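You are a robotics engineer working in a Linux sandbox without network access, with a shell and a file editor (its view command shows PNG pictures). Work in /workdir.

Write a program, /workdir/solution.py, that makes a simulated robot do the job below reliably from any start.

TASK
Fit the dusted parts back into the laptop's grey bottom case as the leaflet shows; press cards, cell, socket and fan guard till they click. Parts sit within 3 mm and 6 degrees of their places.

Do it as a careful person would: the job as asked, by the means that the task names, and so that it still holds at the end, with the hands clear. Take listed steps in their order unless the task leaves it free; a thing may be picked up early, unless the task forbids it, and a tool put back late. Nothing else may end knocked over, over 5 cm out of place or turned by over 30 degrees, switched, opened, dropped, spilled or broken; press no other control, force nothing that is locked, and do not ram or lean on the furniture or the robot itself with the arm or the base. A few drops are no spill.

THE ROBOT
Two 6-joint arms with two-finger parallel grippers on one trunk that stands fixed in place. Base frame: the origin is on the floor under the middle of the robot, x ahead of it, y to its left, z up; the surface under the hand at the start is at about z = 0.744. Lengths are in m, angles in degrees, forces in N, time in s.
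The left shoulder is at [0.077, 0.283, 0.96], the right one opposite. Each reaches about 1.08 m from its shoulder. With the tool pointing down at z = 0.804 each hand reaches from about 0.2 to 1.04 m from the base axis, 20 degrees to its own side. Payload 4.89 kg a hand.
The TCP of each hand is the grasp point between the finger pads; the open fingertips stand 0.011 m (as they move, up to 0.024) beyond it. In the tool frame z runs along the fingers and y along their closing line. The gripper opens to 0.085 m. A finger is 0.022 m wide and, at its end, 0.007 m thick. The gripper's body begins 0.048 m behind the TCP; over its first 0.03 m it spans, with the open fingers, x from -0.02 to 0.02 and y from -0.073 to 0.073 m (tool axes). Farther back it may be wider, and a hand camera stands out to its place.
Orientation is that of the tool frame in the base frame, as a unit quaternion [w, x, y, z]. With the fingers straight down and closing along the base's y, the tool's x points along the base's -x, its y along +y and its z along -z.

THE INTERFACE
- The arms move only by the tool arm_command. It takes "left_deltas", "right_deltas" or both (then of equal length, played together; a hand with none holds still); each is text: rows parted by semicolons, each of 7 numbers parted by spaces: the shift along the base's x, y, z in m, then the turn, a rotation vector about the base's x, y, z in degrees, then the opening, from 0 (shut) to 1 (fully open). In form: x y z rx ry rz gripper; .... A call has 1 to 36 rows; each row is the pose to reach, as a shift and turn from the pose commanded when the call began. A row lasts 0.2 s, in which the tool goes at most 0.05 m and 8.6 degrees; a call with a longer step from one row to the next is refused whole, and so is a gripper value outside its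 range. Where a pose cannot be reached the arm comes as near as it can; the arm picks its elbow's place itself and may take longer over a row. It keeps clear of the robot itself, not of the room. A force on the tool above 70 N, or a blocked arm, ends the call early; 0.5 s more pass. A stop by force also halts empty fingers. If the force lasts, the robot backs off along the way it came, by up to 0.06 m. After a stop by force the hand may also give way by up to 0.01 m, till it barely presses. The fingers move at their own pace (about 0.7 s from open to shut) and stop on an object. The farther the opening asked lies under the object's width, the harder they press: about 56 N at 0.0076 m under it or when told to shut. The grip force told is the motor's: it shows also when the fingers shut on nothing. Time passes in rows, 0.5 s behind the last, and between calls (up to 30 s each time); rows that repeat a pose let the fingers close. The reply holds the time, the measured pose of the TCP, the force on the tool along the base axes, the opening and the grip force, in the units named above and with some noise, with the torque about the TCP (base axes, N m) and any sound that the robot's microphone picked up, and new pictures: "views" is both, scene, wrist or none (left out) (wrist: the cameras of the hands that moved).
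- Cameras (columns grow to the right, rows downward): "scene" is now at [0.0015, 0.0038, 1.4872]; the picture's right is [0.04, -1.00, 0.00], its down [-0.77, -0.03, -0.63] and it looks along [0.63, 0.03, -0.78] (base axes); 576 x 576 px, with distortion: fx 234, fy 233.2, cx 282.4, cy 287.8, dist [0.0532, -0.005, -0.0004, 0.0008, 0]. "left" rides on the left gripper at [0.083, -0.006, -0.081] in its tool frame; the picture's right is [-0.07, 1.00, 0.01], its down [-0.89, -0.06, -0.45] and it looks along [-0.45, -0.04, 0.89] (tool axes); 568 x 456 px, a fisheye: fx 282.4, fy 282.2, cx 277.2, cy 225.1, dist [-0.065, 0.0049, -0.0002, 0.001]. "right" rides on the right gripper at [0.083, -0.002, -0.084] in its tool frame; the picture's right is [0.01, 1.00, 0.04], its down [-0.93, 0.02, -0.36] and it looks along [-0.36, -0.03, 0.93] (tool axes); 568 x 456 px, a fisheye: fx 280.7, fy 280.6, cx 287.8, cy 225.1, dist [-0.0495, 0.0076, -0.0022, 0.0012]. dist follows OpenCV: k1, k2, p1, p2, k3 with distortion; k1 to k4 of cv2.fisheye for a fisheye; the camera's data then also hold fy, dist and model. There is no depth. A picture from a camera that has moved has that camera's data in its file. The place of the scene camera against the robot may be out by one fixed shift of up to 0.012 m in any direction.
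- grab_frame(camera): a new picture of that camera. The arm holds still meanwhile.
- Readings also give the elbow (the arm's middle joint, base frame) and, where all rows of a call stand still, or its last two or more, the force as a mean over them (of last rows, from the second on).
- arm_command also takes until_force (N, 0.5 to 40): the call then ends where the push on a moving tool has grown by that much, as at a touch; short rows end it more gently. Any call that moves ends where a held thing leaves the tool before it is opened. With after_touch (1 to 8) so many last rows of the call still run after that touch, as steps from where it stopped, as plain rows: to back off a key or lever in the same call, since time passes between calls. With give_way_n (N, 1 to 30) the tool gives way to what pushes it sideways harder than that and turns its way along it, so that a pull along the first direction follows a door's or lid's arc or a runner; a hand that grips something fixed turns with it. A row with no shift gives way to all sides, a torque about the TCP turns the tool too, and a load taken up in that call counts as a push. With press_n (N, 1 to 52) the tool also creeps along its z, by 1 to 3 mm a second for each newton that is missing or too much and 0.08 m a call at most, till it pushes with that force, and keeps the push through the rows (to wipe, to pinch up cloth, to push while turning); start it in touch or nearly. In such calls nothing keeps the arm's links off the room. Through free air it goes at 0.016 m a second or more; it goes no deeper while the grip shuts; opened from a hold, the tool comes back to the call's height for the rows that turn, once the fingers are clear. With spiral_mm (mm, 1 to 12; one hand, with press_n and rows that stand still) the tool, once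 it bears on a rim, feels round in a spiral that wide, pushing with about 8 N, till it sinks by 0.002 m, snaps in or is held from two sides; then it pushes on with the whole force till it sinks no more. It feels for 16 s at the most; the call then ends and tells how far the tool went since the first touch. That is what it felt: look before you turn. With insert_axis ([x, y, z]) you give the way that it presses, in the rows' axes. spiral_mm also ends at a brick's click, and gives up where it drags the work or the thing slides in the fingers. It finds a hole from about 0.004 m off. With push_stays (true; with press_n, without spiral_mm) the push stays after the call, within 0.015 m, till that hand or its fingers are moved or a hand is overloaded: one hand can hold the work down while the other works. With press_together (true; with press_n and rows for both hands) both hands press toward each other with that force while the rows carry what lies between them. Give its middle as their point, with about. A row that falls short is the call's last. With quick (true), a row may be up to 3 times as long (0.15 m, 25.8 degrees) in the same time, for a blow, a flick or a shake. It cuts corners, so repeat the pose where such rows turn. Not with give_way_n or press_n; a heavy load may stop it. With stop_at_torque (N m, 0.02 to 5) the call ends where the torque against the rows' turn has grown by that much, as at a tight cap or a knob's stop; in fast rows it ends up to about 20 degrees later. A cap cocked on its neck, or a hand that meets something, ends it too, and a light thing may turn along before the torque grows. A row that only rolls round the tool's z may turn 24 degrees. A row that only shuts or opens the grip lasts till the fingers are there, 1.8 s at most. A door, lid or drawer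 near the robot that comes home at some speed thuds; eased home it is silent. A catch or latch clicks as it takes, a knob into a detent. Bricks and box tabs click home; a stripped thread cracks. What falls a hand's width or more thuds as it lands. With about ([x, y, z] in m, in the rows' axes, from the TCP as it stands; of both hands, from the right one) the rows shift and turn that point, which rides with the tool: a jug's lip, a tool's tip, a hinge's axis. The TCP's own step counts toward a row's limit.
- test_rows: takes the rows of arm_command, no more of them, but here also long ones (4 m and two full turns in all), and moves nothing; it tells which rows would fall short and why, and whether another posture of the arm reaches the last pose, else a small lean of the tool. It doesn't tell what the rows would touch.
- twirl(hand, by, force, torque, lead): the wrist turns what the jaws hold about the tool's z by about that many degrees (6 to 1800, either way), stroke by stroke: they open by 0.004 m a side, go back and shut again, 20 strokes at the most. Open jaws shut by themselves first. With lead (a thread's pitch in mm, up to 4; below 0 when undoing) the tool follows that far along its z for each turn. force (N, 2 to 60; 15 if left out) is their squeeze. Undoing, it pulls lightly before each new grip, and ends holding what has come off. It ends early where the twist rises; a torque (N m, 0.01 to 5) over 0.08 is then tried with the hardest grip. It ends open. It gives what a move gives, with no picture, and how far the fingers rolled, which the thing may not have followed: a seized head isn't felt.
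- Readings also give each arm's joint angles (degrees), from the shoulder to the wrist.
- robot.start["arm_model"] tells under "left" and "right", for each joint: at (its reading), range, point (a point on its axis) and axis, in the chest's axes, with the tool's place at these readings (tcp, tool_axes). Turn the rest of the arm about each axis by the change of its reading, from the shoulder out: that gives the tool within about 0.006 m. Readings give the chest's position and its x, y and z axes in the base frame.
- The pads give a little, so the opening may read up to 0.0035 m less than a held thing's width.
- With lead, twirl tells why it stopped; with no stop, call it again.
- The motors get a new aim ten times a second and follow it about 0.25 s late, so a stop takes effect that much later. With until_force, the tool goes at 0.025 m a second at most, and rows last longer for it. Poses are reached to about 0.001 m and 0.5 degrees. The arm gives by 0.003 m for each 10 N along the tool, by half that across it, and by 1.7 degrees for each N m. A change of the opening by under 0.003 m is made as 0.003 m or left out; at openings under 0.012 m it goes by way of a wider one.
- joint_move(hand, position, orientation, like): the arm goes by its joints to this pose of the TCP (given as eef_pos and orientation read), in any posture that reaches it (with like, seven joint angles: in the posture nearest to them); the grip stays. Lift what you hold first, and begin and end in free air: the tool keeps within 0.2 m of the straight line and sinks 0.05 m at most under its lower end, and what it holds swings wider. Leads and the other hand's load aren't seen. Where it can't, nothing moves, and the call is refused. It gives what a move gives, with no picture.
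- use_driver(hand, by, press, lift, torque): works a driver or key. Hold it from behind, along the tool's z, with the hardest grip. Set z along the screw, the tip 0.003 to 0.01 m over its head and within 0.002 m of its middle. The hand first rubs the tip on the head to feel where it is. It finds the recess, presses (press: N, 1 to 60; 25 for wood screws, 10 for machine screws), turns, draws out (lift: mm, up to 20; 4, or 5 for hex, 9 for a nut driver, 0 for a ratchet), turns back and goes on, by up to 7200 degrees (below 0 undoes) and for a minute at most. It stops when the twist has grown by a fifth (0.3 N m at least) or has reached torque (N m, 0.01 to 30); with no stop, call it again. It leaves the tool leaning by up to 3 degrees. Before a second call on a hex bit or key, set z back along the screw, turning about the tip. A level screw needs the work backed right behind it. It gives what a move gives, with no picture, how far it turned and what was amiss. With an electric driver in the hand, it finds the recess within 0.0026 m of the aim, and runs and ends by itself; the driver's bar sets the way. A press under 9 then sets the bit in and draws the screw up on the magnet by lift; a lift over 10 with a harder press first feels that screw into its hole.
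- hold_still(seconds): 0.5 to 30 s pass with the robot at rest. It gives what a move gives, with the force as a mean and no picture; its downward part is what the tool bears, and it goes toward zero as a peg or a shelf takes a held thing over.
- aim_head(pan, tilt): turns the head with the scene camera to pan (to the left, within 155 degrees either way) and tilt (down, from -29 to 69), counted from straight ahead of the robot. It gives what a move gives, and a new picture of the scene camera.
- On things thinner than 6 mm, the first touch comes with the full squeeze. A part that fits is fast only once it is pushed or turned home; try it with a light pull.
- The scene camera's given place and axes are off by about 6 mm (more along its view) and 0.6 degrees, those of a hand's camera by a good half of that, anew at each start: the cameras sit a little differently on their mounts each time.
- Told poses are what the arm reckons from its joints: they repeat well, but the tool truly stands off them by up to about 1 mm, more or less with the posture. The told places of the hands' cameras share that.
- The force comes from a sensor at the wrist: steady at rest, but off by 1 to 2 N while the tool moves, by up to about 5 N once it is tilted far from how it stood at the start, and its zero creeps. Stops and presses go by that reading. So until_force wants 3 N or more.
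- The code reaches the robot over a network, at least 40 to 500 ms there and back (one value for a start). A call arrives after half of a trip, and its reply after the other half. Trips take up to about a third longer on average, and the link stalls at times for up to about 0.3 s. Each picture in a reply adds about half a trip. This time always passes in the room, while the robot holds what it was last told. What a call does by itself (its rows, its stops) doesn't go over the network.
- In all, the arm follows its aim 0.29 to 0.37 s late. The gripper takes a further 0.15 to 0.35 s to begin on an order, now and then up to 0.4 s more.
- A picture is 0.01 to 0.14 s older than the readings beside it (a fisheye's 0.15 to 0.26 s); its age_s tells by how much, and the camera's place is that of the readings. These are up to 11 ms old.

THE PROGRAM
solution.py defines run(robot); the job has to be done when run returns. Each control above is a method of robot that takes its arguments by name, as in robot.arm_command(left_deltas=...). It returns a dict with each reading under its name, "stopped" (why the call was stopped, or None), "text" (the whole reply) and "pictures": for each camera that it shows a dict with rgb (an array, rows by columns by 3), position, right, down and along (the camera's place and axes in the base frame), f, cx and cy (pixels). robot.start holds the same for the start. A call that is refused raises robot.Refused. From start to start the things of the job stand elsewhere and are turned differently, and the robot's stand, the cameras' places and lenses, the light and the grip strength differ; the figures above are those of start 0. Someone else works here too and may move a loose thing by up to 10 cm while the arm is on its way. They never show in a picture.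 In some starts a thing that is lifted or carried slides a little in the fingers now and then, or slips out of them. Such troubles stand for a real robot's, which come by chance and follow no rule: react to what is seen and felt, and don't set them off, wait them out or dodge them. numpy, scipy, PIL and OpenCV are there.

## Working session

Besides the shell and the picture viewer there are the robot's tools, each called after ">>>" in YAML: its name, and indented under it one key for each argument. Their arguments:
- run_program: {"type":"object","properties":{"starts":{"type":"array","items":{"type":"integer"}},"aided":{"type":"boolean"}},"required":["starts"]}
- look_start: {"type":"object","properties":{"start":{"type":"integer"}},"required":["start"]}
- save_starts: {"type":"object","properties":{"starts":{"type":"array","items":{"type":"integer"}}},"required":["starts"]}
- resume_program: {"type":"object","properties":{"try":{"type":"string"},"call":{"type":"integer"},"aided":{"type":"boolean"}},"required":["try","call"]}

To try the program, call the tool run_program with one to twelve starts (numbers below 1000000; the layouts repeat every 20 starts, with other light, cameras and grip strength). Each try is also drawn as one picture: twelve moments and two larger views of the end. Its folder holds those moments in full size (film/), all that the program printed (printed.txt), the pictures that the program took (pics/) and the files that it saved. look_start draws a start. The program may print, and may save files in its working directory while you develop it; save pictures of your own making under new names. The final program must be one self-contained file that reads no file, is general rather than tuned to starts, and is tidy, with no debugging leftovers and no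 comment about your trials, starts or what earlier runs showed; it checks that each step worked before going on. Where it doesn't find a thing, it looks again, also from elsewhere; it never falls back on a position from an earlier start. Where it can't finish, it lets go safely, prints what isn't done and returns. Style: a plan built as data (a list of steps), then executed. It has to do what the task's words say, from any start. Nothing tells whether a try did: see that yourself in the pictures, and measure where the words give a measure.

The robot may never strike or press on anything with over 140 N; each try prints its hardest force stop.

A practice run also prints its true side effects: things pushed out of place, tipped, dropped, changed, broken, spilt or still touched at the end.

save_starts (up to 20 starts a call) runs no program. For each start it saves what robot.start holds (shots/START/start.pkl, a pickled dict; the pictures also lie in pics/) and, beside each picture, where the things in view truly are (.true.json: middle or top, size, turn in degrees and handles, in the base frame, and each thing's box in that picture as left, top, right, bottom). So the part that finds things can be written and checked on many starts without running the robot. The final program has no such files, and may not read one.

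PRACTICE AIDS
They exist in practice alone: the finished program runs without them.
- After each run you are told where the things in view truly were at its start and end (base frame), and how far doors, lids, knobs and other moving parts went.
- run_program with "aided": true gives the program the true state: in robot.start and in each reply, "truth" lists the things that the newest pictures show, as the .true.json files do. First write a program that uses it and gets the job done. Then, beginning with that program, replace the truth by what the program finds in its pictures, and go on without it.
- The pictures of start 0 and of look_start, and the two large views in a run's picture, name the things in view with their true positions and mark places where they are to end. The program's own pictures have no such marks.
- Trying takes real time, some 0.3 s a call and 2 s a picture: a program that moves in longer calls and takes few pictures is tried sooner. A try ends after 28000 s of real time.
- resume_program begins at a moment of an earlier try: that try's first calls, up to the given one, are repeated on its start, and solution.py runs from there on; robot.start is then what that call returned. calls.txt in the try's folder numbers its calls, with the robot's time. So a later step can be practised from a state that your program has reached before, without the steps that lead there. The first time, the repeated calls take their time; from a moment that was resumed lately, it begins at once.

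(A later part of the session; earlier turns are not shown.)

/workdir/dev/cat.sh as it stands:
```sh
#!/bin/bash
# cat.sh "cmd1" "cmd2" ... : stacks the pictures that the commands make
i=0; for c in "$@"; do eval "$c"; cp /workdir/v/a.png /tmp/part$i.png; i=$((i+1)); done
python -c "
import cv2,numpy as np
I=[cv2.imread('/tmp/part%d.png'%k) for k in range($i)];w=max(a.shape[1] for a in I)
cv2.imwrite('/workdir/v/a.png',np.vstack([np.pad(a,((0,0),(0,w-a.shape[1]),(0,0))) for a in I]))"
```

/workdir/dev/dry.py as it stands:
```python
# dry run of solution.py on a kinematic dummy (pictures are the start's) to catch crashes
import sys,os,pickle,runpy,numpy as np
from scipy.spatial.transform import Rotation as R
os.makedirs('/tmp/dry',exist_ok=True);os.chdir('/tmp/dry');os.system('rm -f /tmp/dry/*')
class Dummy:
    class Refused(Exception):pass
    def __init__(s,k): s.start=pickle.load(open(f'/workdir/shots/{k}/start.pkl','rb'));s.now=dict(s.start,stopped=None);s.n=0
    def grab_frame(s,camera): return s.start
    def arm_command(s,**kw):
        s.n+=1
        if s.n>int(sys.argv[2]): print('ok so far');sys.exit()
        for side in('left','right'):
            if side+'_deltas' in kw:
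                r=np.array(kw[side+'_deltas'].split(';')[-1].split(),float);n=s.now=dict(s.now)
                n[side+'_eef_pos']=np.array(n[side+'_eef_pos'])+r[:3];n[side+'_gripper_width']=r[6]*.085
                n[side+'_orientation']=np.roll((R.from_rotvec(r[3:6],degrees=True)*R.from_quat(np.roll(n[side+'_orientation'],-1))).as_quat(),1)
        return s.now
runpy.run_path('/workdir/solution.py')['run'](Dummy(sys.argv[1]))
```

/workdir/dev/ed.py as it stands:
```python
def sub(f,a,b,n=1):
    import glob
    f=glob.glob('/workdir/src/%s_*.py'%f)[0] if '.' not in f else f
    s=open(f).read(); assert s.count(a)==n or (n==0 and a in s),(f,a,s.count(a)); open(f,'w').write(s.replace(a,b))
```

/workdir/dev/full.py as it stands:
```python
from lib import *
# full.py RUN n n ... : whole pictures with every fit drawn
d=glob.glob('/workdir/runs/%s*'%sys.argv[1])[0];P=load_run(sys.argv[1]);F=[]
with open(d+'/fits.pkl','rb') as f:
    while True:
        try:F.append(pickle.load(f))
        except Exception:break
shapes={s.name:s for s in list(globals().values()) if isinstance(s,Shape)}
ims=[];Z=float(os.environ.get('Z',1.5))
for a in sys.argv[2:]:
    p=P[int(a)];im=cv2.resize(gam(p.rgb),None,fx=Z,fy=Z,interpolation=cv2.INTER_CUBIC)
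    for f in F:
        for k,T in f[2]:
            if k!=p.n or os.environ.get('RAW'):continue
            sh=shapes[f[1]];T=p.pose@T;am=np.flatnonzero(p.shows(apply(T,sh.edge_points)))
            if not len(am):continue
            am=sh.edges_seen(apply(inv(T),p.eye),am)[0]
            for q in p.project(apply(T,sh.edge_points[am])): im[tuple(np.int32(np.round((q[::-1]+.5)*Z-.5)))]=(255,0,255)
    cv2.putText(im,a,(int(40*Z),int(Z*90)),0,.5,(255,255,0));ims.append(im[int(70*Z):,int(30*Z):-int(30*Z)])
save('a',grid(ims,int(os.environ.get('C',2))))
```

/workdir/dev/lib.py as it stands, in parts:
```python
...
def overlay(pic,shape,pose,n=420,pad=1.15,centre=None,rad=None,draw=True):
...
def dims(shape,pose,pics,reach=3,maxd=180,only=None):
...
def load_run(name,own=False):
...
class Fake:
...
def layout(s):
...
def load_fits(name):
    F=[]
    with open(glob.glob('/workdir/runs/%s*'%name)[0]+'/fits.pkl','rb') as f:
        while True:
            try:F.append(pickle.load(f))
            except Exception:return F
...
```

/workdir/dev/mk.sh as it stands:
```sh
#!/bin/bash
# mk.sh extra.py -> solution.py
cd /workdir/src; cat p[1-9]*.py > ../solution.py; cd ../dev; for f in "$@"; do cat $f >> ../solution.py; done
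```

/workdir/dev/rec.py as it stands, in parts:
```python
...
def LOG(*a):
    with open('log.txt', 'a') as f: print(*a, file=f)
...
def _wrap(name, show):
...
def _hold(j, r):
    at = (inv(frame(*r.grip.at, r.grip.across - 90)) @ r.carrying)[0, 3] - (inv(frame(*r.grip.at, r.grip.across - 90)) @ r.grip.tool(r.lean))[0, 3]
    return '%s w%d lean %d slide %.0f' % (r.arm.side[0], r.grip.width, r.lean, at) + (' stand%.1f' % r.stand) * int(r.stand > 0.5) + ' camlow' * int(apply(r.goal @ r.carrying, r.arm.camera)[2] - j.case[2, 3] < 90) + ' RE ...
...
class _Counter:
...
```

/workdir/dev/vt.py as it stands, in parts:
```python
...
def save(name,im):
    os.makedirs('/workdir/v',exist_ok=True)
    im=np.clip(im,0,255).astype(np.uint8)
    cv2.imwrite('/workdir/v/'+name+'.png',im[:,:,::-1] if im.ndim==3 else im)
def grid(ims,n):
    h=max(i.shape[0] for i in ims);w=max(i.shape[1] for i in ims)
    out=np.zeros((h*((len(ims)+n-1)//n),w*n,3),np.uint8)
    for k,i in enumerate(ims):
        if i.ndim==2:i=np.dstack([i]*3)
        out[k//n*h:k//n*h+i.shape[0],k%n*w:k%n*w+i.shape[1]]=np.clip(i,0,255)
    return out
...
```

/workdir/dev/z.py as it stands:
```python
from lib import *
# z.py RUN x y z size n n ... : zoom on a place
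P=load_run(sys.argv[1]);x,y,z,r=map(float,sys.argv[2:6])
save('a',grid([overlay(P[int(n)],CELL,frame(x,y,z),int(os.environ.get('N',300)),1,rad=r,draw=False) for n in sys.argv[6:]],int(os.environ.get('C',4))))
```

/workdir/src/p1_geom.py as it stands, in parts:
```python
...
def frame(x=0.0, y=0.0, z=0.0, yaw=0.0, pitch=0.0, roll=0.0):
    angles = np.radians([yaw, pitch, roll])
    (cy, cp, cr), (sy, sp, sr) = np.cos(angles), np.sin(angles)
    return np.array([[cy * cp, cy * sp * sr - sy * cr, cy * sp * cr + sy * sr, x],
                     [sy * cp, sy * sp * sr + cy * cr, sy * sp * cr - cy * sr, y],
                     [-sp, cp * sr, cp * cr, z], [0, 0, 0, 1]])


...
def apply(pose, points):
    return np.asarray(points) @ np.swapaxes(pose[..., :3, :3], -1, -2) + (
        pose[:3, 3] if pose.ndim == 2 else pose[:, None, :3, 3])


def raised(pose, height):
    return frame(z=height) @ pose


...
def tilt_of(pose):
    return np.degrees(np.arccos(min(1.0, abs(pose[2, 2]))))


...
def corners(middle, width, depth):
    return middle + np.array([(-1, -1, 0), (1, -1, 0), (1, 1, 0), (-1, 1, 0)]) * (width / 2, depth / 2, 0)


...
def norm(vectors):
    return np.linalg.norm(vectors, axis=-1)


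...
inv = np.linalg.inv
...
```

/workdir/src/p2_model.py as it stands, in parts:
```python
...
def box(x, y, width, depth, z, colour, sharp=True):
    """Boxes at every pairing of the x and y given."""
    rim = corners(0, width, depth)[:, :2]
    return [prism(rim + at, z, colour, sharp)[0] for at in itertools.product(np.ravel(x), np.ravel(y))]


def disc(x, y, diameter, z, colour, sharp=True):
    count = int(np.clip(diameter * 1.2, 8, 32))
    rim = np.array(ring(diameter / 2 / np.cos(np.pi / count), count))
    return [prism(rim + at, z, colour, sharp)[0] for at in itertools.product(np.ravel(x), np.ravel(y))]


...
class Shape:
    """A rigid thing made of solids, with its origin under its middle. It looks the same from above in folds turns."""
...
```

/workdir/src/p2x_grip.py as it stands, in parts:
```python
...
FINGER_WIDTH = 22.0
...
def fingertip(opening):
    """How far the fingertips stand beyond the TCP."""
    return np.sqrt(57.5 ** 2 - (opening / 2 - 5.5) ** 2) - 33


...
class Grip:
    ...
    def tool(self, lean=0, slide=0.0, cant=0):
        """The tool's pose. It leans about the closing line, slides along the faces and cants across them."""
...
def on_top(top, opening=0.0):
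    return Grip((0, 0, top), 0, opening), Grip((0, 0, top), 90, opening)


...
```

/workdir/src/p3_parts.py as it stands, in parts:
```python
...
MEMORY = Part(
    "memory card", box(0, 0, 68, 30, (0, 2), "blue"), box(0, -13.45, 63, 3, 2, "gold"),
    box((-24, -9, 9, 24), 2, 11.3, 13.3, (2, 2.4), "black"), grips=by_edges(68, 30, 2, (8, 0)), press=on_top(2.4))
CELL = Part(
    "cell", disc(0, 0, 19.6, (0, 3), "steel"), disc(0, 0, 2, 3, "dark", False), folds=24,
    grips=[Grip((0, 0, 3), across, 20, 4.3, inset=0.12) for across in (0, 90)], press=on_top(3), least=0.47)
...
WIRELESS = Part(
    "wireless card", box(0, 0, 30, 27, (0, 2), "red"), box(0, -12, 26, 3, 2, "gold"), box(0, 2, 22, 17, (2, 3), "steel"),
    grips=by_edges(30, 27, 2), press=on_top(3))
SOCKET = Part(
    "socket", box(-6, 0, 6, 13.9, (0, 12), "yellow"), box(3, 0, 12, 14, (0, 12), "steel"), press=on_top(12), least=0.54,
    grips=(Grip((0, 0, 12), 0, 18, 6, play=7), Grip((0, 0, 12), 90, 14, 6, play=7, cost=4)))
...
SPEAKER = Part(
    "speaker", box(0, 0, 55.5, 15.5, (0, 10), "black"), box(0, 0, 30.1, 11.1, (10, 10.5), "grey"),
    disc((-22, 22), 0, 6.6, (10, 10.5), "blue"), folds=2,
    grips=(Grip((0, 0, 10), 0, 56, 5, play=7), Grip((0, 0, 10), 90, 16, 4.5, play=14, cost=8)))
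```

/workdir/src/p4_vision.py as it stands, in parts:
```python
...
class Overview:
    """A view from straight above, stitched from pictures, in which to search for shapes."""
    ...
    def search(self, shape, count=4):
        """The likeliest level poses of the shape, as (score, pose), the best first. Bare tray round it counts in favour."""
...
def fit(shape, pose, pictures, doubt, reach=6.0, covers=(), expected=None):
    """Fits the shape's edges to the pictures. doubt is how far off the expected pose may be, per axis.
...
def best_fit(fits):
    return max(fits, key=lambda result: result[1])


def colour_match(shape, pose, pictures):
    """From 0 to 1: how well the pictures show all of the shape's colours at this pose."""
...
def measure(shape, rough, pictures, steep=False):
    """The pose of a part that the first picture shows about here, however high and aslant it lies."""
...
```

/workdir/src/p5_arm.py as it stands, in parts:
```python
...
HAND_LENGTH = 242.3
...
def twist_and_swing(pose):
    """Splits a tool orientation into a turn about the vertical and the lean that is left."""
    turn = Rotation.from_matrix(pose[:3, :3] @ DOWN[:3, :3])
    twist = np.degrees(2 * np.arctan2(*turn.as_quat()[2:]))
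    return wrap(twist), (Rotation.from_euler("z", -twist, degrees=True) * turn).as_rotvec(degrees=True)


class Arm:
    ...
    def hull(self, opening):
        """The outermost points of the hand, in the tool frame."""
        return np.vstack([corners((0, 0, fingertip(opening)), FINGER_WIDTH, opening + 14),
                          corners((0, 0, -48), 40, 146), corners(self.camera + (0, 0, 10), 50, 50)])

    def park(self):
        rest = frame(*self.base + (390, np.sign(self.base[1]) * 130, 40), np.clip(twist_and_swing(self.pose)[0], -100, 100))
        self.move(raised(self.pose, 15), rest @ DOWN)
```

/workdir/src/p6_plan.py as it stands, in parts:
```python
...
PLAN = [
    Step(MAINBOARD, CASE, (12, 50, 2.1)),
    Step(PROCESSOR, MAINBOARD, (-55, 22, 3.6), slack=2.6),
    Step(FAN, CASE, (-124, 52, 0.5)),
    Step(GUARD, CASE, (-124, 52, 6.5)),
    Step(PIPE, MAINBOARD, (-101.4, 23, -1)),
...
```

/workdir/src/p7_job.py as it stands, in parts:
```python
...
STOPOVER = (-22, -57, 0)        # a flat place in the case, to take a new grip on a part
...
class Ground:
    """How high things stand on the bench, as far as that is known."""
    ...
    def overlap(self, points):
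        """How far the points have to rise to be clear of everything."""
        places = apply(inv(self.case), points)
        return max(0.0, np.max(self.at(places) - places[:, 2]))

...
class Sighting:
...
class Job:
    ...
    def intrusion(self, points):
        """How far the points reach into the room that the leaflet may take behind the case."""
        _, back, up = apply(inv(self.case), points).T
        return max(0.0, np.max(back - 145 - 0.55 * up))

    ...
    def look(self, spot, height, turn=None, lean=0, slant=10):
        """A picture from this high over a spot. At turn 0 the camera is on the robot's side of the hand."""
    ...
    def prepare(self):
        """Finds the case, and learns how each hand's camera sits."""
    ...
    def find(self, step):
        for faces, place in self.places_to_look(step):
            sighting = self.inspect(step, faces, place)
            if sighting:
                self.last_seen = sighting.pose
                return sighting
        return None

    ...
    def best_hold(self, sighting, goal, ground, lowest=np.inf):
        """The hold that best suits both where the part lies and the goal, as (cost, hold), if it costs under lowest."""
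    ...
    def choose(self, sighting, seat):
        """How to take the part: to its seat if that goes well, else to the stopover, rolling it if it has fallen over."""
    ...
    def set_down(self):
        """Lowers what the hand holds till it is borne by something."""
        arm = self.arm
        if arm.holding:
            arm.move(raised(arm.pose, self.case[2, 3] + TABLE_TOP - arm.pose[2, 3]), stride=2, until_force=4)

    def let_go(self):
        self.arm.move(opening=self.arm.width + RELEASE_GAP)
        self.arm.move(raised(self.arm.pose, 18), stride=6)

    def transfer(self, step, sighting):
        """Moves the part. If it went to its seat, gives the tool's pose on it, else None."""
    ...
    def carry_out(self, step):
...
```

View /workdir/v/a.png

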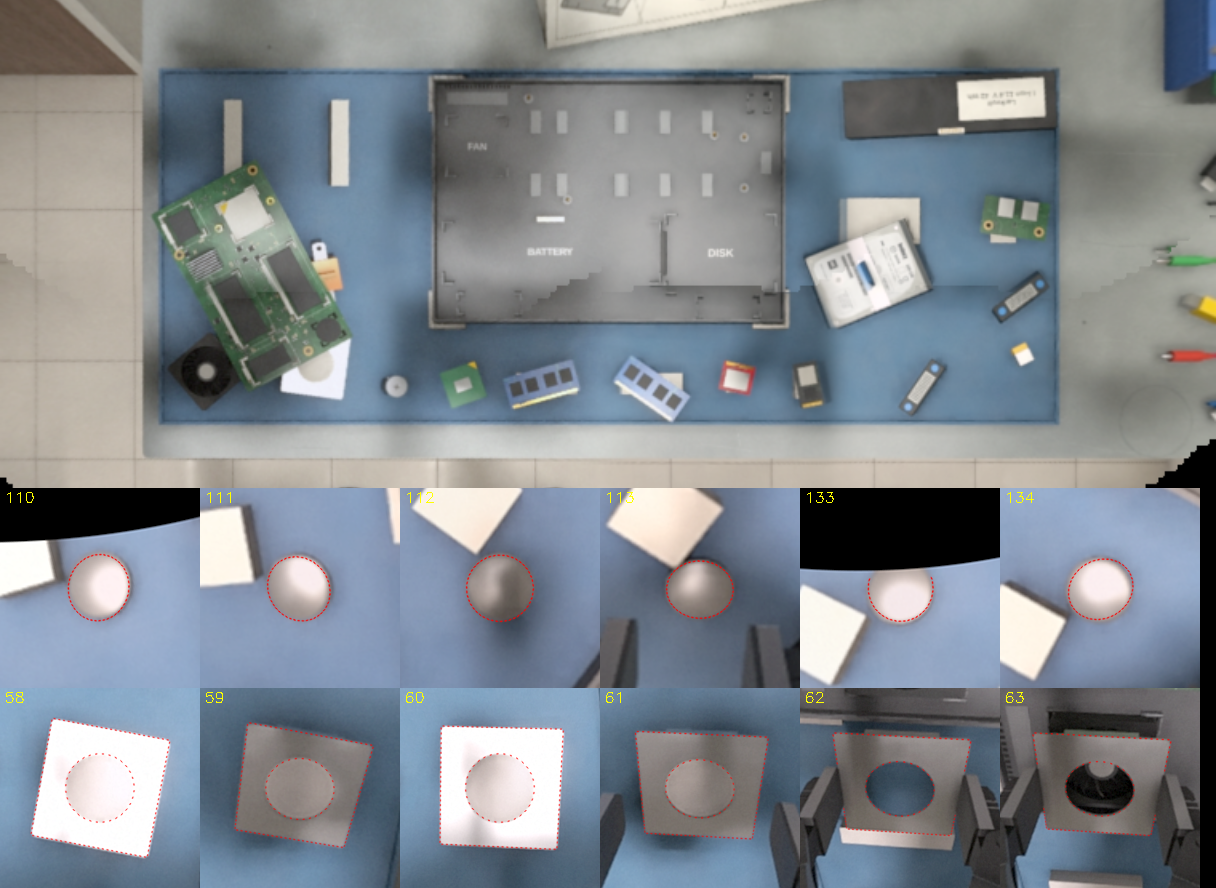

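```bash
cd /workdir/dev; python - <<'E'
from ed import sub
sub('p2x','''    """Points round the room that the fingers need to open by a gap from this width, in the tool frame."""
    across = np.linspace(-FINGER_WIDTH / 2, FINGER_WIDTH / 2, 10)
    points = []
''','''    """Points round the room that the hand needs to open by a gap from this width, in the tool frame."""
    across = np.linspace(-FINGER_WIDTH / 2, FINGER_WIDTH / 2, 10)
    points = [*itertools.product((-20, 20), np.linspace(-1, 1, 12) * (width / 2 + 30), [fingertip(width) - 38]),
              *itertools.product((-52, 52), (-30, 0, 30), (-78, -110))]
''')
sub('p2x','def finger_room','def hand_room');sub('p7','finger_room','hand_room',0)
sub('p5','''    def posture(self, pose):
        """How much of the arm's length is left at this pose, where the shoulder points and how the wrist is rolled."""
''','''    def posture(self, pose):
''')
sub('p5','''        return self.length - norm(wrist), np.degrees(heading), np.degrees(np.arctan2(*(back @ pose[:3, 1::-1])))

    def reaches(self, pose, spare=7):
        left, _, roll = self.posture(pose)
        return spare < left < 550 and abs(roll) < 171
''','''        roll = np.arctan2(*(back @ pose[:3, 1::-1]))
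        return Posture(self.length - norm(wrist), np.degrees(heading), np.degrees(roll), self.base[2] + wrist[2])

    def reaches(self, pose, spare=7):
        posture = self.posture(pose)
        return spare < posture.spare_length < 550 and abs(posture.roll) < 171
''')
sub('p5','''            (twist, swing), joints = twist_and_swing(pose), sum(self.posture(pose)[1:])
''','''            (twist, swing), posture = twist_and_swing(pose), self.posture(pose)
            joints = posture.heading + posture.roll
''')
sub('p5','''

class Trouble''','''Posture = namedtuple("Posture", "spare_length heading roll wrist_height")


class Trouble''')
sub('p1','from dataclasses','from collections import namedtuple\nfrom dataclasses')
sub('p7','arm.posture(pose)[0]','arm.posture(pose).spare_length')
sub('p7','''        camera_height = apply(tool, arm.camera)[2] - self.case[2, 3]
        if camera_height < 48 or tool[2, 2] > -0.28 or not arm.reaches(raised(tool, 30)):
            return np.inf
        cost = max(0, 100 - camera_height) / 2 + self.intrusion(apply(tool, arm.hull(opening))) / 3
''','''        camera_height = apply(tool, arm.camera)[2] - self.case[2, 3]
        if camera_height < 36 or tool[2, 2] > -0.2 or not arm.reaches(raised(tool, 30)):
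            return np.inf
        if arm.posture(tool).wrist_height < self.case[2, 3] + 95:
            return np.inf
        cost = np.interp(camera_height, (36, 50, 100), (60, 25, 0)) + self.intrusion(apply(tool, arm.hull(opening))) / 3
''')
sub('p7','range(-48, 49, 4)','range(-60, 61, 4)')
sub('p7','''            stand = ground''','''            if abs((goal @ square)[2, 1]) > 0.2:
                continue
            stand = ground''')
sub('p7','ends = pose @ taking @ flip, goal @ square @ flip','ends = pose @ taking @ flip, raised(goal @ square @ flip, stand)')
sub('p7','''        cost, hold = (np.inf, None) if part.roll else self.best_hold(sighting, seat, ground)
        if part.roll or norm((apply(self.case, STOPOVER) - sighting.pose[:3, 3])[:2]) > 20:
            cost -= 50
            for yaw in (0, 180, 90, -90) if part.roll else (0,):
                stopover = self.case @ frame(*STOPOVER, yaw, 0, part.roll)
                stopover = raised(stopover, ground.overlap(apply(stopover, part.hull)))
                cost, other = self.best_hold(sighting, stopover, ground, cost)
                hold = other or hold
        if hold is None:
''','''        stopover = self.case @ frame(*STOPOVER)
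        rolled = (ground.resting(part, stopover @ frame(yaw=yaw, roll=part.roll)) for yaw in range(0, 360, 30))
        cost, hold = np.inf, None
        for goal in rolled if part.roll else [seat]:
            cost, hold = self.best_hold(sighting, goal, ground, cost, hold)
        if norm((stopover - sighting.pose)[:2, 3]) > 20:
            cost, hold = self.best_hold(sighting, ground.resting(part, stopover), ground, cost - 50, hold)
        if hold is None:
''')
sub('p7','''    def best_hold(self, sighting, goal, ground, lowest=np.inf):
        """The hold that best suits both where the part lies and the goal, as (cost, hold), if it costs under lowest."""
        part, pose, best = sighting.part, sighting.pose, None
''','''    def best_hold(self, sighting, goal, ground, lowest, best):
        """The hold that best suits both where the part lies and the goal, as (cost, hold), unless the one given costs less."""
        part, pose = sighting.part, sighting.pose
''')
sub('p7','''    def add_foam(''','''    def resting(self, part, pose):
        return raised(pose, self.overlap(apply(pose, part.hull)))

    def add_foam(''')
sub('p5','''                          corners((0, 0, -48), 40, 146), corners(self.camera + (0, 0, 10), 50, 50)])''','''                          corners((0, 0, -48), 40, 146), corners((0, 0, -78), 75, 75),
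                          corners((0, 0, -HAND_LENGTH), 110, 110), corners(self.camera + (0, 0, 10), 50, 50)])''')
sub('p3','folds=4, press=on_top(5, 38),','folds=4, press=on_top(5, 38), least=0.58,')
E
cat > t17.py <<'E'
from lib import *
exec('def _hold'+open('rec.py').read().split('def _hold')[1].split('_wrap(')[0])
Ground.add_foam=lambda s,x:None
for s in map(int,sys.argv[1:]):
    job=Job(Fake(s));job.case,things=layout(s);job.done=PLAN[:1]
    for part,roll in ((MEMORY,108),(CELL,108),(WIRELESS,108),(SOCKET,90),(SPEAKER,90)):
        p=copy.copy(part);p.roll=roll;p.folds=max(p.folds,2) if roll>90 else 1;t0=time.time()
        try:
            h=job.choose(Sighting(p,job.case@frame(*STOPOVER),None),None);T=raised(h.goal@h.carrying,h.stand)
            print(s,part.name,_hold(job,h),(inv(job.case)@T)[:3,2],'wrist %.0f'%(h.arm.posture(T).wrist_height-job.case[2,3]),'%.1fs'%(time.time()-t0))
        except Trouble: print(s,part.name,'NONE')
E
python t17.py 1 5; python t15.py 5
```

```text
1 memory card l w68 lean 32 slide -8 stand13.1 RELAY [-0.84  0.49 -0.24] wrist 153 4.0s
1 cell l w20 lean 40 slide 0 stand8.6 RELAY [ 0.8  -0.46 -0.37] wrist 181 8.5s
1 wireless card l w30 lean 40 slide -7 RELAY [ 0.8  -0.46 -0.37] wrist 183 3.9s
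1 socket l w18 lean 24 slide -7 RELAY [-0.79  0.46 -0.41] wrist 160 1.1s
1 speaker l w56 lean 24 slide -7 RELAY [-0.79  0.46 -0.41] wrist 157 1.1s
5 memory card r w68 lean 36 slide -8 stand5.8 RELAY [-0.95  0.   -0.31] wrist 121 4.3s
5 cell r w20 lean 40 slide 0 stand8.6 RELAY [-0.93  0.   -0.37] wrist 126 9.3s
5 wireless card r w30 lean 40 slide -7 RELAY [-0.93  0.   -0.37] wrist 129 4.3s
5 socket r w18 lean 12 slide -4 stand19.1 RELAY [ 0.85  0.49 -0.21] wrist 100 4.1s
5 speaker r w56 lean 12 slide -7 stand15.8 RELAY [-0.98  0.   -0.21] wrist 122 3.8s
5 3s mai:lw26L-16RELAY pro:lw35L-24 fan:lw54L12 fan:lw58L12 hea:lw14L44stand3.0 mem:rw68L-24S4camlow mem:rw30L-24stand2.5 cel:rw20L-12stand3.1 fla:rw42L-24stand2.5 wir:rw30L-24 soc:rw18L-8S4 por:rw36 dis:rw4L8 bat:rw54 spe:rw56 spe:rw56
```

```bash
cd /workdir/dev; cat > ex9.py <<'E'
def run(robot):
    global STOPOVER
    job=Job(_Counter(robot));job.prepare();job.carry_out(PLAN[0])
    for k,roll,at in ((1,108,(-115,-50,0)),(7,108,(-70,-50,0)),(9,108,(-25,-45,0)),(8,108,(20,-45,0)),(5,108,(100,-45,0)),(10,90,(-50,-88,0)),(14,90,(10,-90,0))):
        STOPOVER=at;step=PLAN[k];job.last_seen=None;job.snags=[]
        try:
            s=job.find(step);p=copy.copy(s.part);p.roll=roll;p.folds=max(p.folds,2) if roll>90 else 1
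            for n in range(2):
                s.part=p;rolled=[]
                ch=job.choose
                job.choose=lambda *a:(rolled.append(ch(*a)),rolled[0])[1]
                try: job.transfer(step,s)
                finally: del job.choose
                if rolled[0].goal[2,2]<.5: break
                s=job.find(step)
        except Trouble as t:
            LOG(' TROUBLE attempt',t);job.set_down();job.let_go()
        spot=apply(job.case,at)
        ps=[job.look(spot,130,turn,slant=sl) for turn,sl in((0,3),(0,28),(70,20),(-70,20))]
        print(step.part.name,[p.n for p in ps],np.round(spot));LOG(' FIT_PART %s True t=0\n STATE'%step.part.name)
    job.arm.park()
E
./mk.sh rec.py ex9.py; python dry.py 1 30
```

```text
ok so far
```

>>> run_program:
  starts: [1,2,9]
  aided: true

```text
start 1: the program ran to its end; ended at 673 s after 334 calls; force stops 0; side effects: none; picture: runs/024_start1/film.png
truly, at the start (base frame, m): dusted mainboard middle [0.663, 0.25, 0.768], turned 126.0 degrees; laptop processor middle [0.582, 0.085, 0.757], turned -75.0 degrees; copper heat pipe middle [0.674, 0.262, 0.753], turned 90.0 degrees; laptop fan middle [0.602, 0.322, 0.752], turned -91.0 degrees; laptop battery middle [0.815, -0.349, 0.753], turned 85.0 degrees; laptop disk middle [0.731, -0.282, 0.761], turned -88.0 degrees; laptop speaker middle [0.596, -0.326, 0.753], turned -5.0 degrees; laptop speaker middle [0.57, -0.371, 0.753], turned -3.0 degrees; port board middle [0.717, -0.411, 0.76], turned -86.0 degrees; steel fan guard middle [0.598, 0.223, 0.757], turned -85.0 degrees; laptop memory card middle [0.583, 0.011, 0.757], turned 90.0 degrees; laptop memory card middle [0.574, -0.084, 0.757], turned 86.0 degrees; wireless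 card middle [0.576, -0.172, 0.757], turned -71.0 degrees; flash card middle [0.569, -0.231, 0.757], turned -88.0 degrees; clock cell middle [0.581, 0.152, 0.757], turned 90.0 degrees; charging socket middle [0.753, -0.489, 0.747], turned -2.0 degrees
truly, at the end (base frame, m): dusted mainboard middle [0.798, -0.066, 0.762], turned -91.0 degrees; laptop processor middle [0.702, 0.078, 0.754], turned -2.0 degrees; copper heat pipe middle [0.675, 0.262, 0.751], turned 90.0 degrees; laptop fan middle [0.602, 0.322, 0.752], turned -91.0 degrees; laptop battery middle [0.815, -0.349, 0.753], turned 85.0 degrees; laptop disk middle [0.731, -0.282, 0.761], turned -88.0 degrees; laptop speaker middle [0.596, -0.326, 0.753], turned -5.0 degrees; laptop speaker middle [0.653, -0.054, 0.764], turned -148.0 degrees; port board middle [0.717, -0.411, 0.76], turned -86.0 degrees; steel fan guard middle [0.598, 0.223, 0.757], turned -85.0 degrees; laptop memory card middle [0.704, -0.161, 0.754], turned 25.0 degrees; laptop memory card middle [0.574, -0.084, 0.757], turned 86.0 degrees; wireless card middle [0.703, -0.04, 0.754], turned 179.0 degrees; flash card middle [0.692, -0.083, 0.755], turned -165.0 degrees; clock cell middle [0.703, 0.033, 0.754], turned 169.0 degrees; charging socket middle [0.755, -0.489, 0.747], turned -4.0 degrees
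processor [42, 43, 44, 45] [700.  63. 752.]
cell [66, 67, 68, 69] [699.  18. 752.]
wireless card [78, 79, 80, 81] [703. -27. 753.]
flash card [86, 87, 88, 89] [702. -72. 753.]
memory card [98, 99, 100, 101] [ 701. -152.  753.]
socket [106, 107, 108, 109] [661.  -1. 753.]
speaker [114, 115, 116, 117] [658. -61. 753.]

start 2: the program ran to its end; ended at 734 s after 315 calls; force stops 0; side effects: none; picture: runs/024_start2/film.png
truly, at the start (base frame, m): dusted mainboard middle [0.777, 0.366, 0.76], turned -152.0 degrees; laptop processor middle [0.674, 0.169, 0.749], turned 109.0 degrees; copper heat pipe middle [0.77, 0.346, 0.746], turned -80.0 degrees; laptop fan middle [0.688, 0.41, 0.744], turned -140.0 degrees; laptop battery middle [0.935, -0.288, 0.745], turned 93.0 degrees; laptop disk middle [0.777, -0.211, 0.751], turned 112.0 degrees; laptop speaker middle [0.754, -0.354, 0.745], turned 126.0 degrees; laptop speaker middle [0.67, -0.26, 0.745], turned -35.0 degrees; port board middle [0.828, -0.349, 0.752], turned -8.0 degrees; steel fan guard middle [0.694, 0.308, 0.749], turned 82.0 degrees; laptop memory card middle [0.674, 0.096, 0.749], turned -75.0 degrees; laptop memory card middle [0.67, -0.007, 0.749], turned -125.0 degrees; wireless card middle [0.679, -0.088, 0.749], turned 78.0 degrees; flash card middle [0.674, -0.155, 0.749], turned -79.0 degrees; clock cell middle [0.673, 0.231, 0.749], turned 79.0 degrees; charging socket middle [0.701, -0.355, 0.745], turned -154.0 degrees
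truly, at the end (base frame, m): dusted mainboard middle [0.897, 0.02, 0.754], turned -90.0 degrees; laptop processor middle [0.798, 0.164, 0.746], turned 175.0 degrees; copper heat pipe middle [0.77, 0.346, 0.746], turned -80.0 degrees; laptop fan middle [0.688, 0.41, 0.744], turned -140.0 degrees; laptop battery middle [0.935, -0.288, 0.745], turned 93.0 degrees; laptop disk middle [0.777, -0.211, 0.751], turned 112.0 degrees; laptop speaker middle [0.754, -0.354, 0.745], turned 126.0 degrees; laptop speaker middle [0.755, 0.028, 0.757], turned 39.0 degrees; port board middle [0.828, -0.349, 0.752], turned -8.0 degrees; steel fan guard middle [0.694, 0.308, 0.749], turned 82.0 degrees; laptop memory card middle [0.801, -0.083, 0.746], turned -179.0 degrees; laptop memory card middle [0.67, -0.007, 0.749], turned -125.0 degrees; wireless card middle [0.812, 0.069, 0.747], turned 155.0 degrees; flash card middle [0.794, 0.029, 0.746], turned 30.0 degrees; clock cell middle [0.799, 0.113, 0.746], turned 148.0 degrees; charging socket middle [0.762, 0.077, 0.751], turned 30.0 degrees
processor [42, 43, 44, 45] [797. 147. 744.]
cell [54, 55, 56, 57] [797. 102. 744.]
wireless card [66, 67, 68, 69] [802.  57. 744.]
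flash card [74, 75, 76, 77] [802.  12. 744.]
memory card [86, 87, 88, 89] [802. -68. 744.]
socket [94, 95, 96, 97] [759.  82. 744.]
speaker [102, 103, 104, 105] [757.  22. 744.]

start 9: the program ran to its end; ended at 718 s after 338 calls; force stops 0; side effects: none; picture: runs/024_start9/film.png
truly, at the start (base frame, m): dusted mainboard middle [0.868, 0.349, 0.765], turned -76.0 degrees; laptop processor middle [0.598, 0.178, 0.758], turned -112.0 degrees; copper heat pipe middle [0.698, 0.348, 0.754], turned -89.0 degrees; laptop fan middle [0.615, 0.418, 0.753], turned 120.0 degrees; laptop battery middle [0.856, -0.28, 0.754], turned 89.0 degrees; laptop disk middle [0.757, -0.204, 0.761], turned -179.0 degrees; laptop speaker middle [0.607, -0.258, 0.753], turned 106.0 degrees; laptop speaker middle [0.681, -0.334, 0.753], turned 119.0 degrees; port board middle [0.753, -0.333, 0.76], turned -89.0 degrees; steel fan guard middle [0.612, 0.308, 0.757], turned -97.0 degrees; laptop memory card middle [0.599, 0.091, 0.757], turned -95.0 degrees; laptop memory card middle [0.597, -0.002, 0.757], turned 74.0 degrees; wireless card middle [0.601, -0.083, 0.757], turned 65.0 degrees; flash card middle [0.606, -0.148, 0.757], turned -112.0 degrees; clock cell middle [0.594, 0.232, 0.757], turned -69.0 degrees; charging socket middle [0.638, -0.32, 0.754], turned 99.0 degrees
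truly, at the end (base frame, m): dusted mainboard middle [0.819, 0.025, 0.762], turned -89.0 degrees; laptop processor middle [0.724, 0.167, 0.755], turned -28.0 degrees; copper heat pipe middle [0.698, 0.348, 0.754], turned -89.0 degrees; laptop fan middle [0.615, 0.418, 0.753], turned 120.0 degrees; laptop battery middle [0.856, -0.28, 0.754], turned 89.0 degrees; laptop disk middle [0.757, -0.204, 0.761], turned -179.0 degrees; laptop speaker middle [0.674, 0.035, 0.765], turned -134.0 degrees; laptop speaker middle [0.681, -0.334, 0.753], turned 119.0 degrees; port board middle [0.753, -0.333, 0.76], turned -89.0 degrees; steel fan guard middle [0.612, 0.308, 0.757], turned -97.0 degrees; laptop memory card middle [0.729, -0.088, 0.754], turned 169.0 degrees; laptop memory card middle [0.597, -0.002, 0.757], turned 74.0 degrees; wireless card middle [0.728, 0.069, 0.754], turned 161.0 degrees; flash card middle [0.712, 0.034, 0.754], turned 37.0 degrees; clock cell middle [0.718, 0.12, 0.754], turned 33.0 degrees; charging socket middle [0.683, 0.08, 0.76], turned 31.0 degrees
processor [42, 43, 44, 45] [717. 151. 753.]
cell [66, 67, 68, 69] [718. 106. 753.]
wireless card [78, 79, 80, 81] [723.  61. 753.]
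flash card [86, 87, 88, 89] [724.  16. 752.]
memory card [98, 99, 100, 101] [725. -64. 752.]
socket [106, 107, 108, 109] [680.  86. 752.]
speaker [114, 115, 116, 117] [679.  26. 752.]
```

```bash
cd /workdir/dev; python lg.py 024 | grep -v '^x\|^mainb'| cut -c1-330; RAW=1 Z=1.2 ./cat.sh "RAW=1 Z=1.3 python full.py 024_start1 115 116" "RAW=1 Z=1.3 python full.py 024_start2 103 104" "RAW=1 Z=1.3 python full.py 024_start9 115 116"
```

```text
== 024_start1 8 fitted 652 s
process : see#38 62/39 l w35 lean 36 slide -4 RELAY b33.6 t=0
cell : see#46 29/26 see#48 42/40 see#58 86/35 l w20 stand1.3 RELAY b34.7 see#62 80/25 l w20 lean 36 stand11.9 RELAY b2.3 b30.7 t=0
wireles : see#70 78/30 r w30 lean 24 stand1.9 RELAY b36.6 see#74 69/35 r w30 lean 40 slide -7 RELAY b1.3 b30.2 t=0
flash c : see#82 68/23 r w22 lean 32 slide -10 stand2.6 RELAY b41.5 t=0
memory  : see#90 70/29 r w30 lean -24 stand1.9 RELAY b36.4 see#94 73/37 r w68 lean 36 slide -8 stand1.3 RELAY b1.8 b40.3 t=0
socket : see#102 70/42 @[436 15 -11] r w18 lean 24 slide -7 RELAY b3.5 **the fingers missed it** t=0
speaker : see#110 69/66 r w56 lean 16 slide -7 RELAY b37.7 t=0
== 024_start2 8 fitted 710 s
process : see#38 79/51 l w35 lean 36 slide -4 RELAY b35.1 t=0
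cell : see#46 89/23 l w20 stand1.3 RELAY b34.9 see#50 90/54 l w20 lean 36 stand11.9 RELAY b29.4 t=0
wireles : see#58 69/17 l w27 lean -24 stand1.9 RELAY b36.9 see#62 72/35 l w30 lean 40 slide -7 RELAY b35.5 t=0
flash c : see#70 72/28 r w22 lean 36 slide -11 RELAY b42.8 t=0
memory  : see#78 67/26 r w30 lean -24 stand1.9 RELAY b36.7 see#82 71/34 r w68 lean 36 slide -8 stand1.3 RELAY b45.2 t=0
socket : see#90 81/24 r w18 lean 24 slide -7 RELAY b31.0 t=0
speaker : see#98 69/19 r w56 lean 16 slide -7 RELAY b41.4 t=0
== 024_start9 8 fitted 696 s
process : see#38 72/47 l w35 lean 36 slide -4 RELAY b35.1 t=0
cell : see#46 41/34 see#48 43/41 see#58 90/32 l w20 stand1.3 RELAY b34.8 see#62 84/50 l w20 lean 36 stand11.9 RELAY b1.9 b29.2 t=0
wireles : see#70 68/28 l w30 lean 24 stand1.9 RELAY b36.6 see#74 67/36 l w30 lean 36 slide -7 stand5.7 RELAY b34.2 t=0
flash c : see#82 70/23 r w22 lean 32 slide -10 stand2.6 RELAY b48.6 t=0
memory  : see#90 65/25 r w30 lean -24 stand1.9 RELAY b36.7 see#94 69/34 r w68 lean 32 slide -8 stand8.6 RELAY b0.6 b47.3 t=0
socket : see#102 81/23 r w18 lean 24 slide -7 RELAY b30.9 t=0
speaker : see#110 76/62 r w56 lean 16 slide -7 RELAY pick#112(-0.0 -0.6 -1.0) b40.7 t=0
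```

View /workdir/v/a.png

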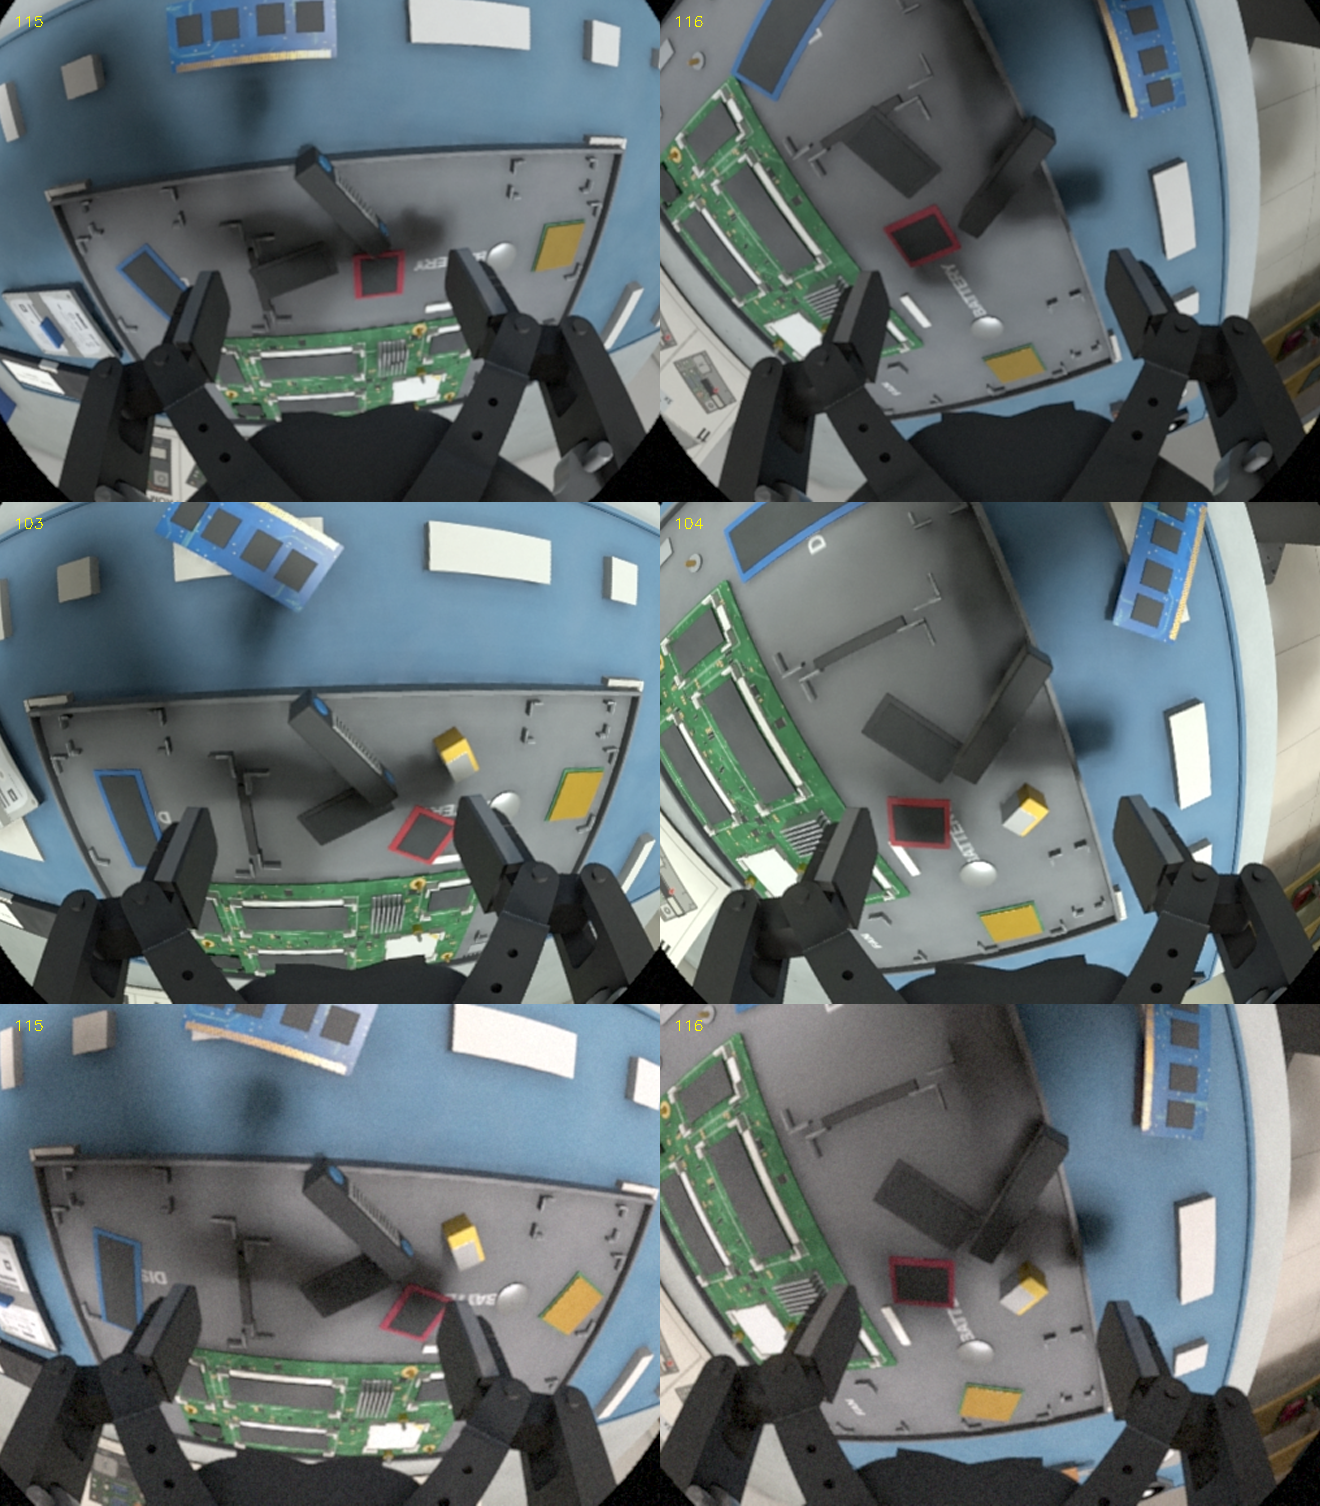

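```bash
cd /workdir/dev; cat > t18.py <<'E'
from lib import *
F=dict(pro=Shape('p',box(0,0,35,35,(0.8,3),'green'),box(0,0,31,31,(3,3.8),'yellow'),folds=4),
 cel=Shape('c',disc(0,0,19,(0,3),'steel'),folds=24),
 wir=Shape('w',box(0,0,30,27,(1,2),'red'),box(0,0,24,21,(2,3),'black'),folds=2),
 fla=Shape('f',box(0,0,22,42,(1,2),'black'),folds=2),
 mem=Shape('m',box(0,0,68,30,(.4,1.4),'blue'),box(0,0,62,22,(1.4,2.4),'black'),folds=2),
 soc=Shape('s',box(0,0,18,12,(0,14),'yellow'),box(3,-1,12,10,14,'steel')),
 spe=Shape('sp',box(0,0,55.5,10,(0,15.5),'black'),folds=2))
P=load_run('024_start2');ims=[]
for (k,sh),n,at in zip(F.items(),(42,54,66,74,86,94,102),((798,164),(799,113),(812,69),(794,29),(801,-83),(762,77),(755,28))):
    pics=P[n:n+4];ov=Overview(pics[:2],frame(*at,750),2*sh.radius+40,.8)
    r=[measure(sh,p,pics[:2],st) for s,p in ov.search(sh,2) for st in (0,1)];p,e,_=best_fit(r)
    p,e4,_=fit(sh,p,pics,(3,3,3,3,3,3),3)
    print(k,p[:3,3],'tilt %.1f e %.2f %.2f c %.2f'%(tilt_of(p),e,e4,colour_match(sh,p,pics[:2])));dims(sh,p,pics)
    ims+=[overlay(q,sh,p,200,1.25,draw=j==0) for j,q in enumerate(pics[:3])]
save('a',grid(ims,6))
E
python t18.py
```

```text
pro [798.7  163.86 746.38] tilt 7.1 e 0.42 0.34 c 0.65
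   0 green  box  c    0.40    0.22  size  33.82  32.93  z  0.80  0.93 | d [ 0.4   0.22 -1.18 -2.07  0.   -2.07] n 368 ag 0.46/0.00
   1 yellow box  c   -0.27   -0.09  size  31.57  32.38  z  3.00  2.67 | d [-0.27 -0.09  0.57  1.38  0.   -1.13] n 336 ag 0.54/0.00
cel [792.61  93.02 751.02] tilt 45.4 e 0.40 0.30 c 0.97
   0 steel  disc c   -0.24    0.42  size  18.82  19.63  z  0.00  3.28 | d [-0.24  0.42 -0.18  0.63  0.    0.28] n 176 ag 0.25/0.00
wir [812.12  68.83 745.52] tilt 9.1 e 0.58 0.56 c 0.88
   0 red    box  c    0.04   -0.03  size  29.94  27.16  z  1.00  2.04 | d [ 0.04 -0.03 -0.06  0.16  0.    0.04] n 304 ag 0.58/0.00
   1 black  box  c    0.10   -0.09  size  24.77  20.03  z  2.00  2.73 | d [ 0.1  -0.09  0.77 -0.97  0.   -0.27] n 240 ag 0.75/0.00
fla [793.97  28.06 744.73] tilt 3.0 e 0.76 0.74 c 0.99
   0 black  box  c   -0.02   -0.01  size  22.10  42.19  z  1.00  1.85 | d [-0.02 -0.01  0.1   0.19  0.   -0.15] n 344 ag 0.72/0.00
mem [801.41 -83.87 746.07] tilt 0.8 e 0.60 0.61 c 0.92
   0 blue   box  c   -0.06    0.03  size  67.68  30.06  z  0.40  1.18 | d [-0.06  0.03 -0.32  0.06  0.   -0.22] n 384 ag 0.65/0.00
   1 black  box  c   -0.06    0.05  size  62.64  23.01  z  1.40  1.67 | d [-0.06  0.05  0.64  1.01  0.   -0.73] n 328 ag 0.85/0.00
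soc [762.44  75.86 744.16] tilt 1.3 e 0.83 0.80 c 0.94
   0 yellow box  c   -0.06    0.09  size  17.69  11.77  z  0.00 13.92 | d [-0.06  0.09 -0.31 -0.23  0.   -0.08] n 100 ag 0.82/0.00
   1 steel  box  c    2.94   -1.03  size  12.03  10.08  z 14.00 14.08 | d [-0.06 -0.03  0.03  0.08  0.    0.08] n 120 ag 0.73/0.00
spe [755.94  25.78 750.4 ] tilt 7.5 e 0.65 0.55 c 0.99
   0 black  box  c   -0.07   -0.05  size  55.51  10.31  z  0.00 15.17 | d [-0.07 -0.05  0.01  0.31  0.   -0.33] n 328 ag 0.51/0.00
```

View /workdir/v/a.png

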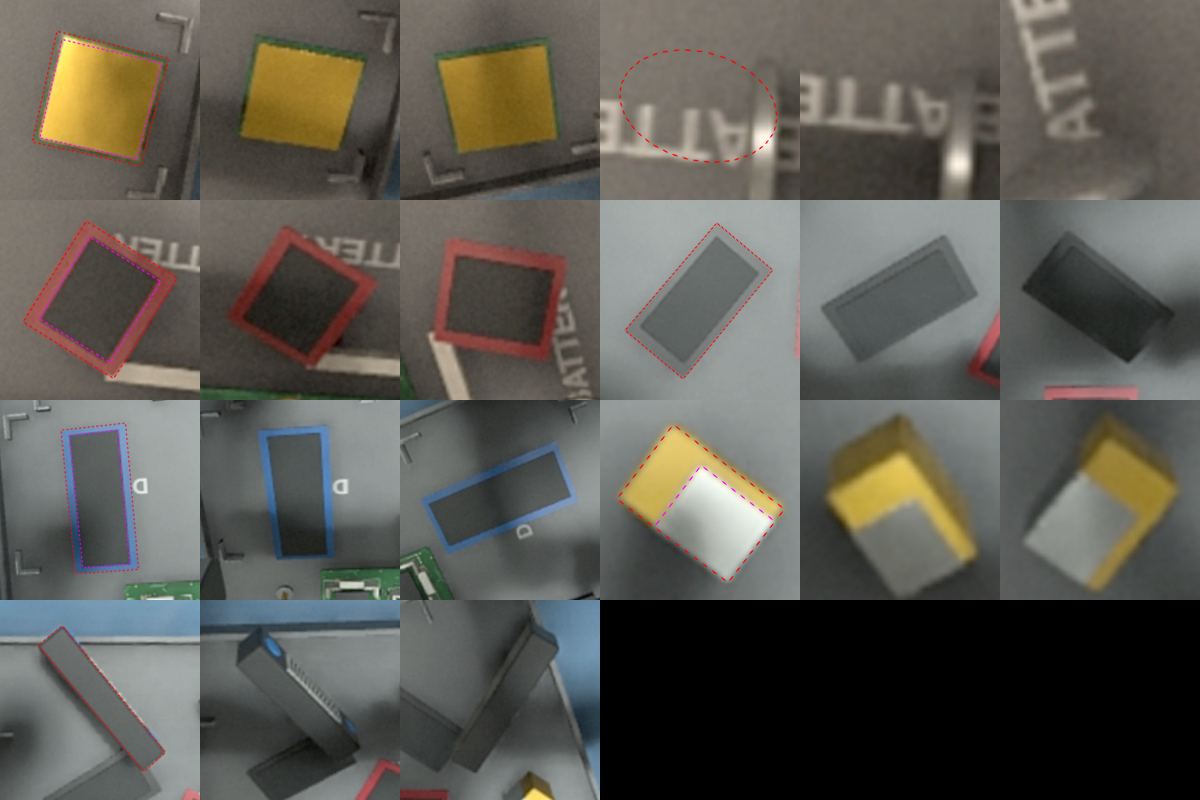

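```bash
cd /workdir/dev; export N=150 C=8; ./cat.sh "python z.py 024_start1 703 30 754 25 66 67 68 69 78 79 80 81" "python z.py 024_start9 718 118 754 25 66 67 68 69 78 79 80 81" "python z.py 024_start2 797 100 750 30 54 55 56 57 66 67 68 69"; cat > t19.py <<'E'
from lib import *
sh=Shape('c',disc(0,0,19,(0,3),'steel'),folds=24)
for run,n,at in (('024_start1',66,(703,33,752.5)),('024_start9',66,(718,120,752.5)),('023_start3',110,None)):
    P=load_run(run);pics=P[n:n+4]
    if at is None: at=(P[110].pose@[f for f in load_fits(run) if f[2][0][0]==110][0][2][0][1])[:3,3]
    for d in (17,18,19,19.6):
        sh=Shape('c',disc(0,0,d,(0,3),'steel'),folds=24)
        p,e,_=measure(sh,frame(*at),pics);print(run,d,p[:3,3],'%.1f %.2f'%(tilt_of(p),e))
E
python t19.py; grep FIND_CASE ../runs/023_start3/log.txt | cut -c1-30
```

```text
024_start1 17 [701.42  33.27 756.07] 17.1 0.33
024_start1 18 [701.81  33.38 754.61] 11.7 0.40
024_start1 19 [702.14  33.74 752.92] 0.0 0.49
024_start1 19.6 [702.34  33.61 752.39] 0.0 0.63
024_start9 17 [717.11 119.5  756.95] 0.0 0.29
024_start9 18 [717.66 120.45 753.76] 11.1 0.38
024_start9 19 [718.09 120.48 752.42] 0.0 0.48
024_start9 19.6 [717.99 120.25 752.54] 0.0 0.56
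023_start3 17 [679.92 -69.81 743.65] 16.1 0.36
023_start3 18 [681.19 -70.59 746.3 ] 12.6 0.44
023_start3 19 [681.54 -70.53 745.79] 0.0 0.48
023_start3 19.6 [681.43 -70.4  745.77] 0.0 0.51
 FIND_CASE floor 750.79 mount 
 FIND_CASE floor 751.50 mount 
```

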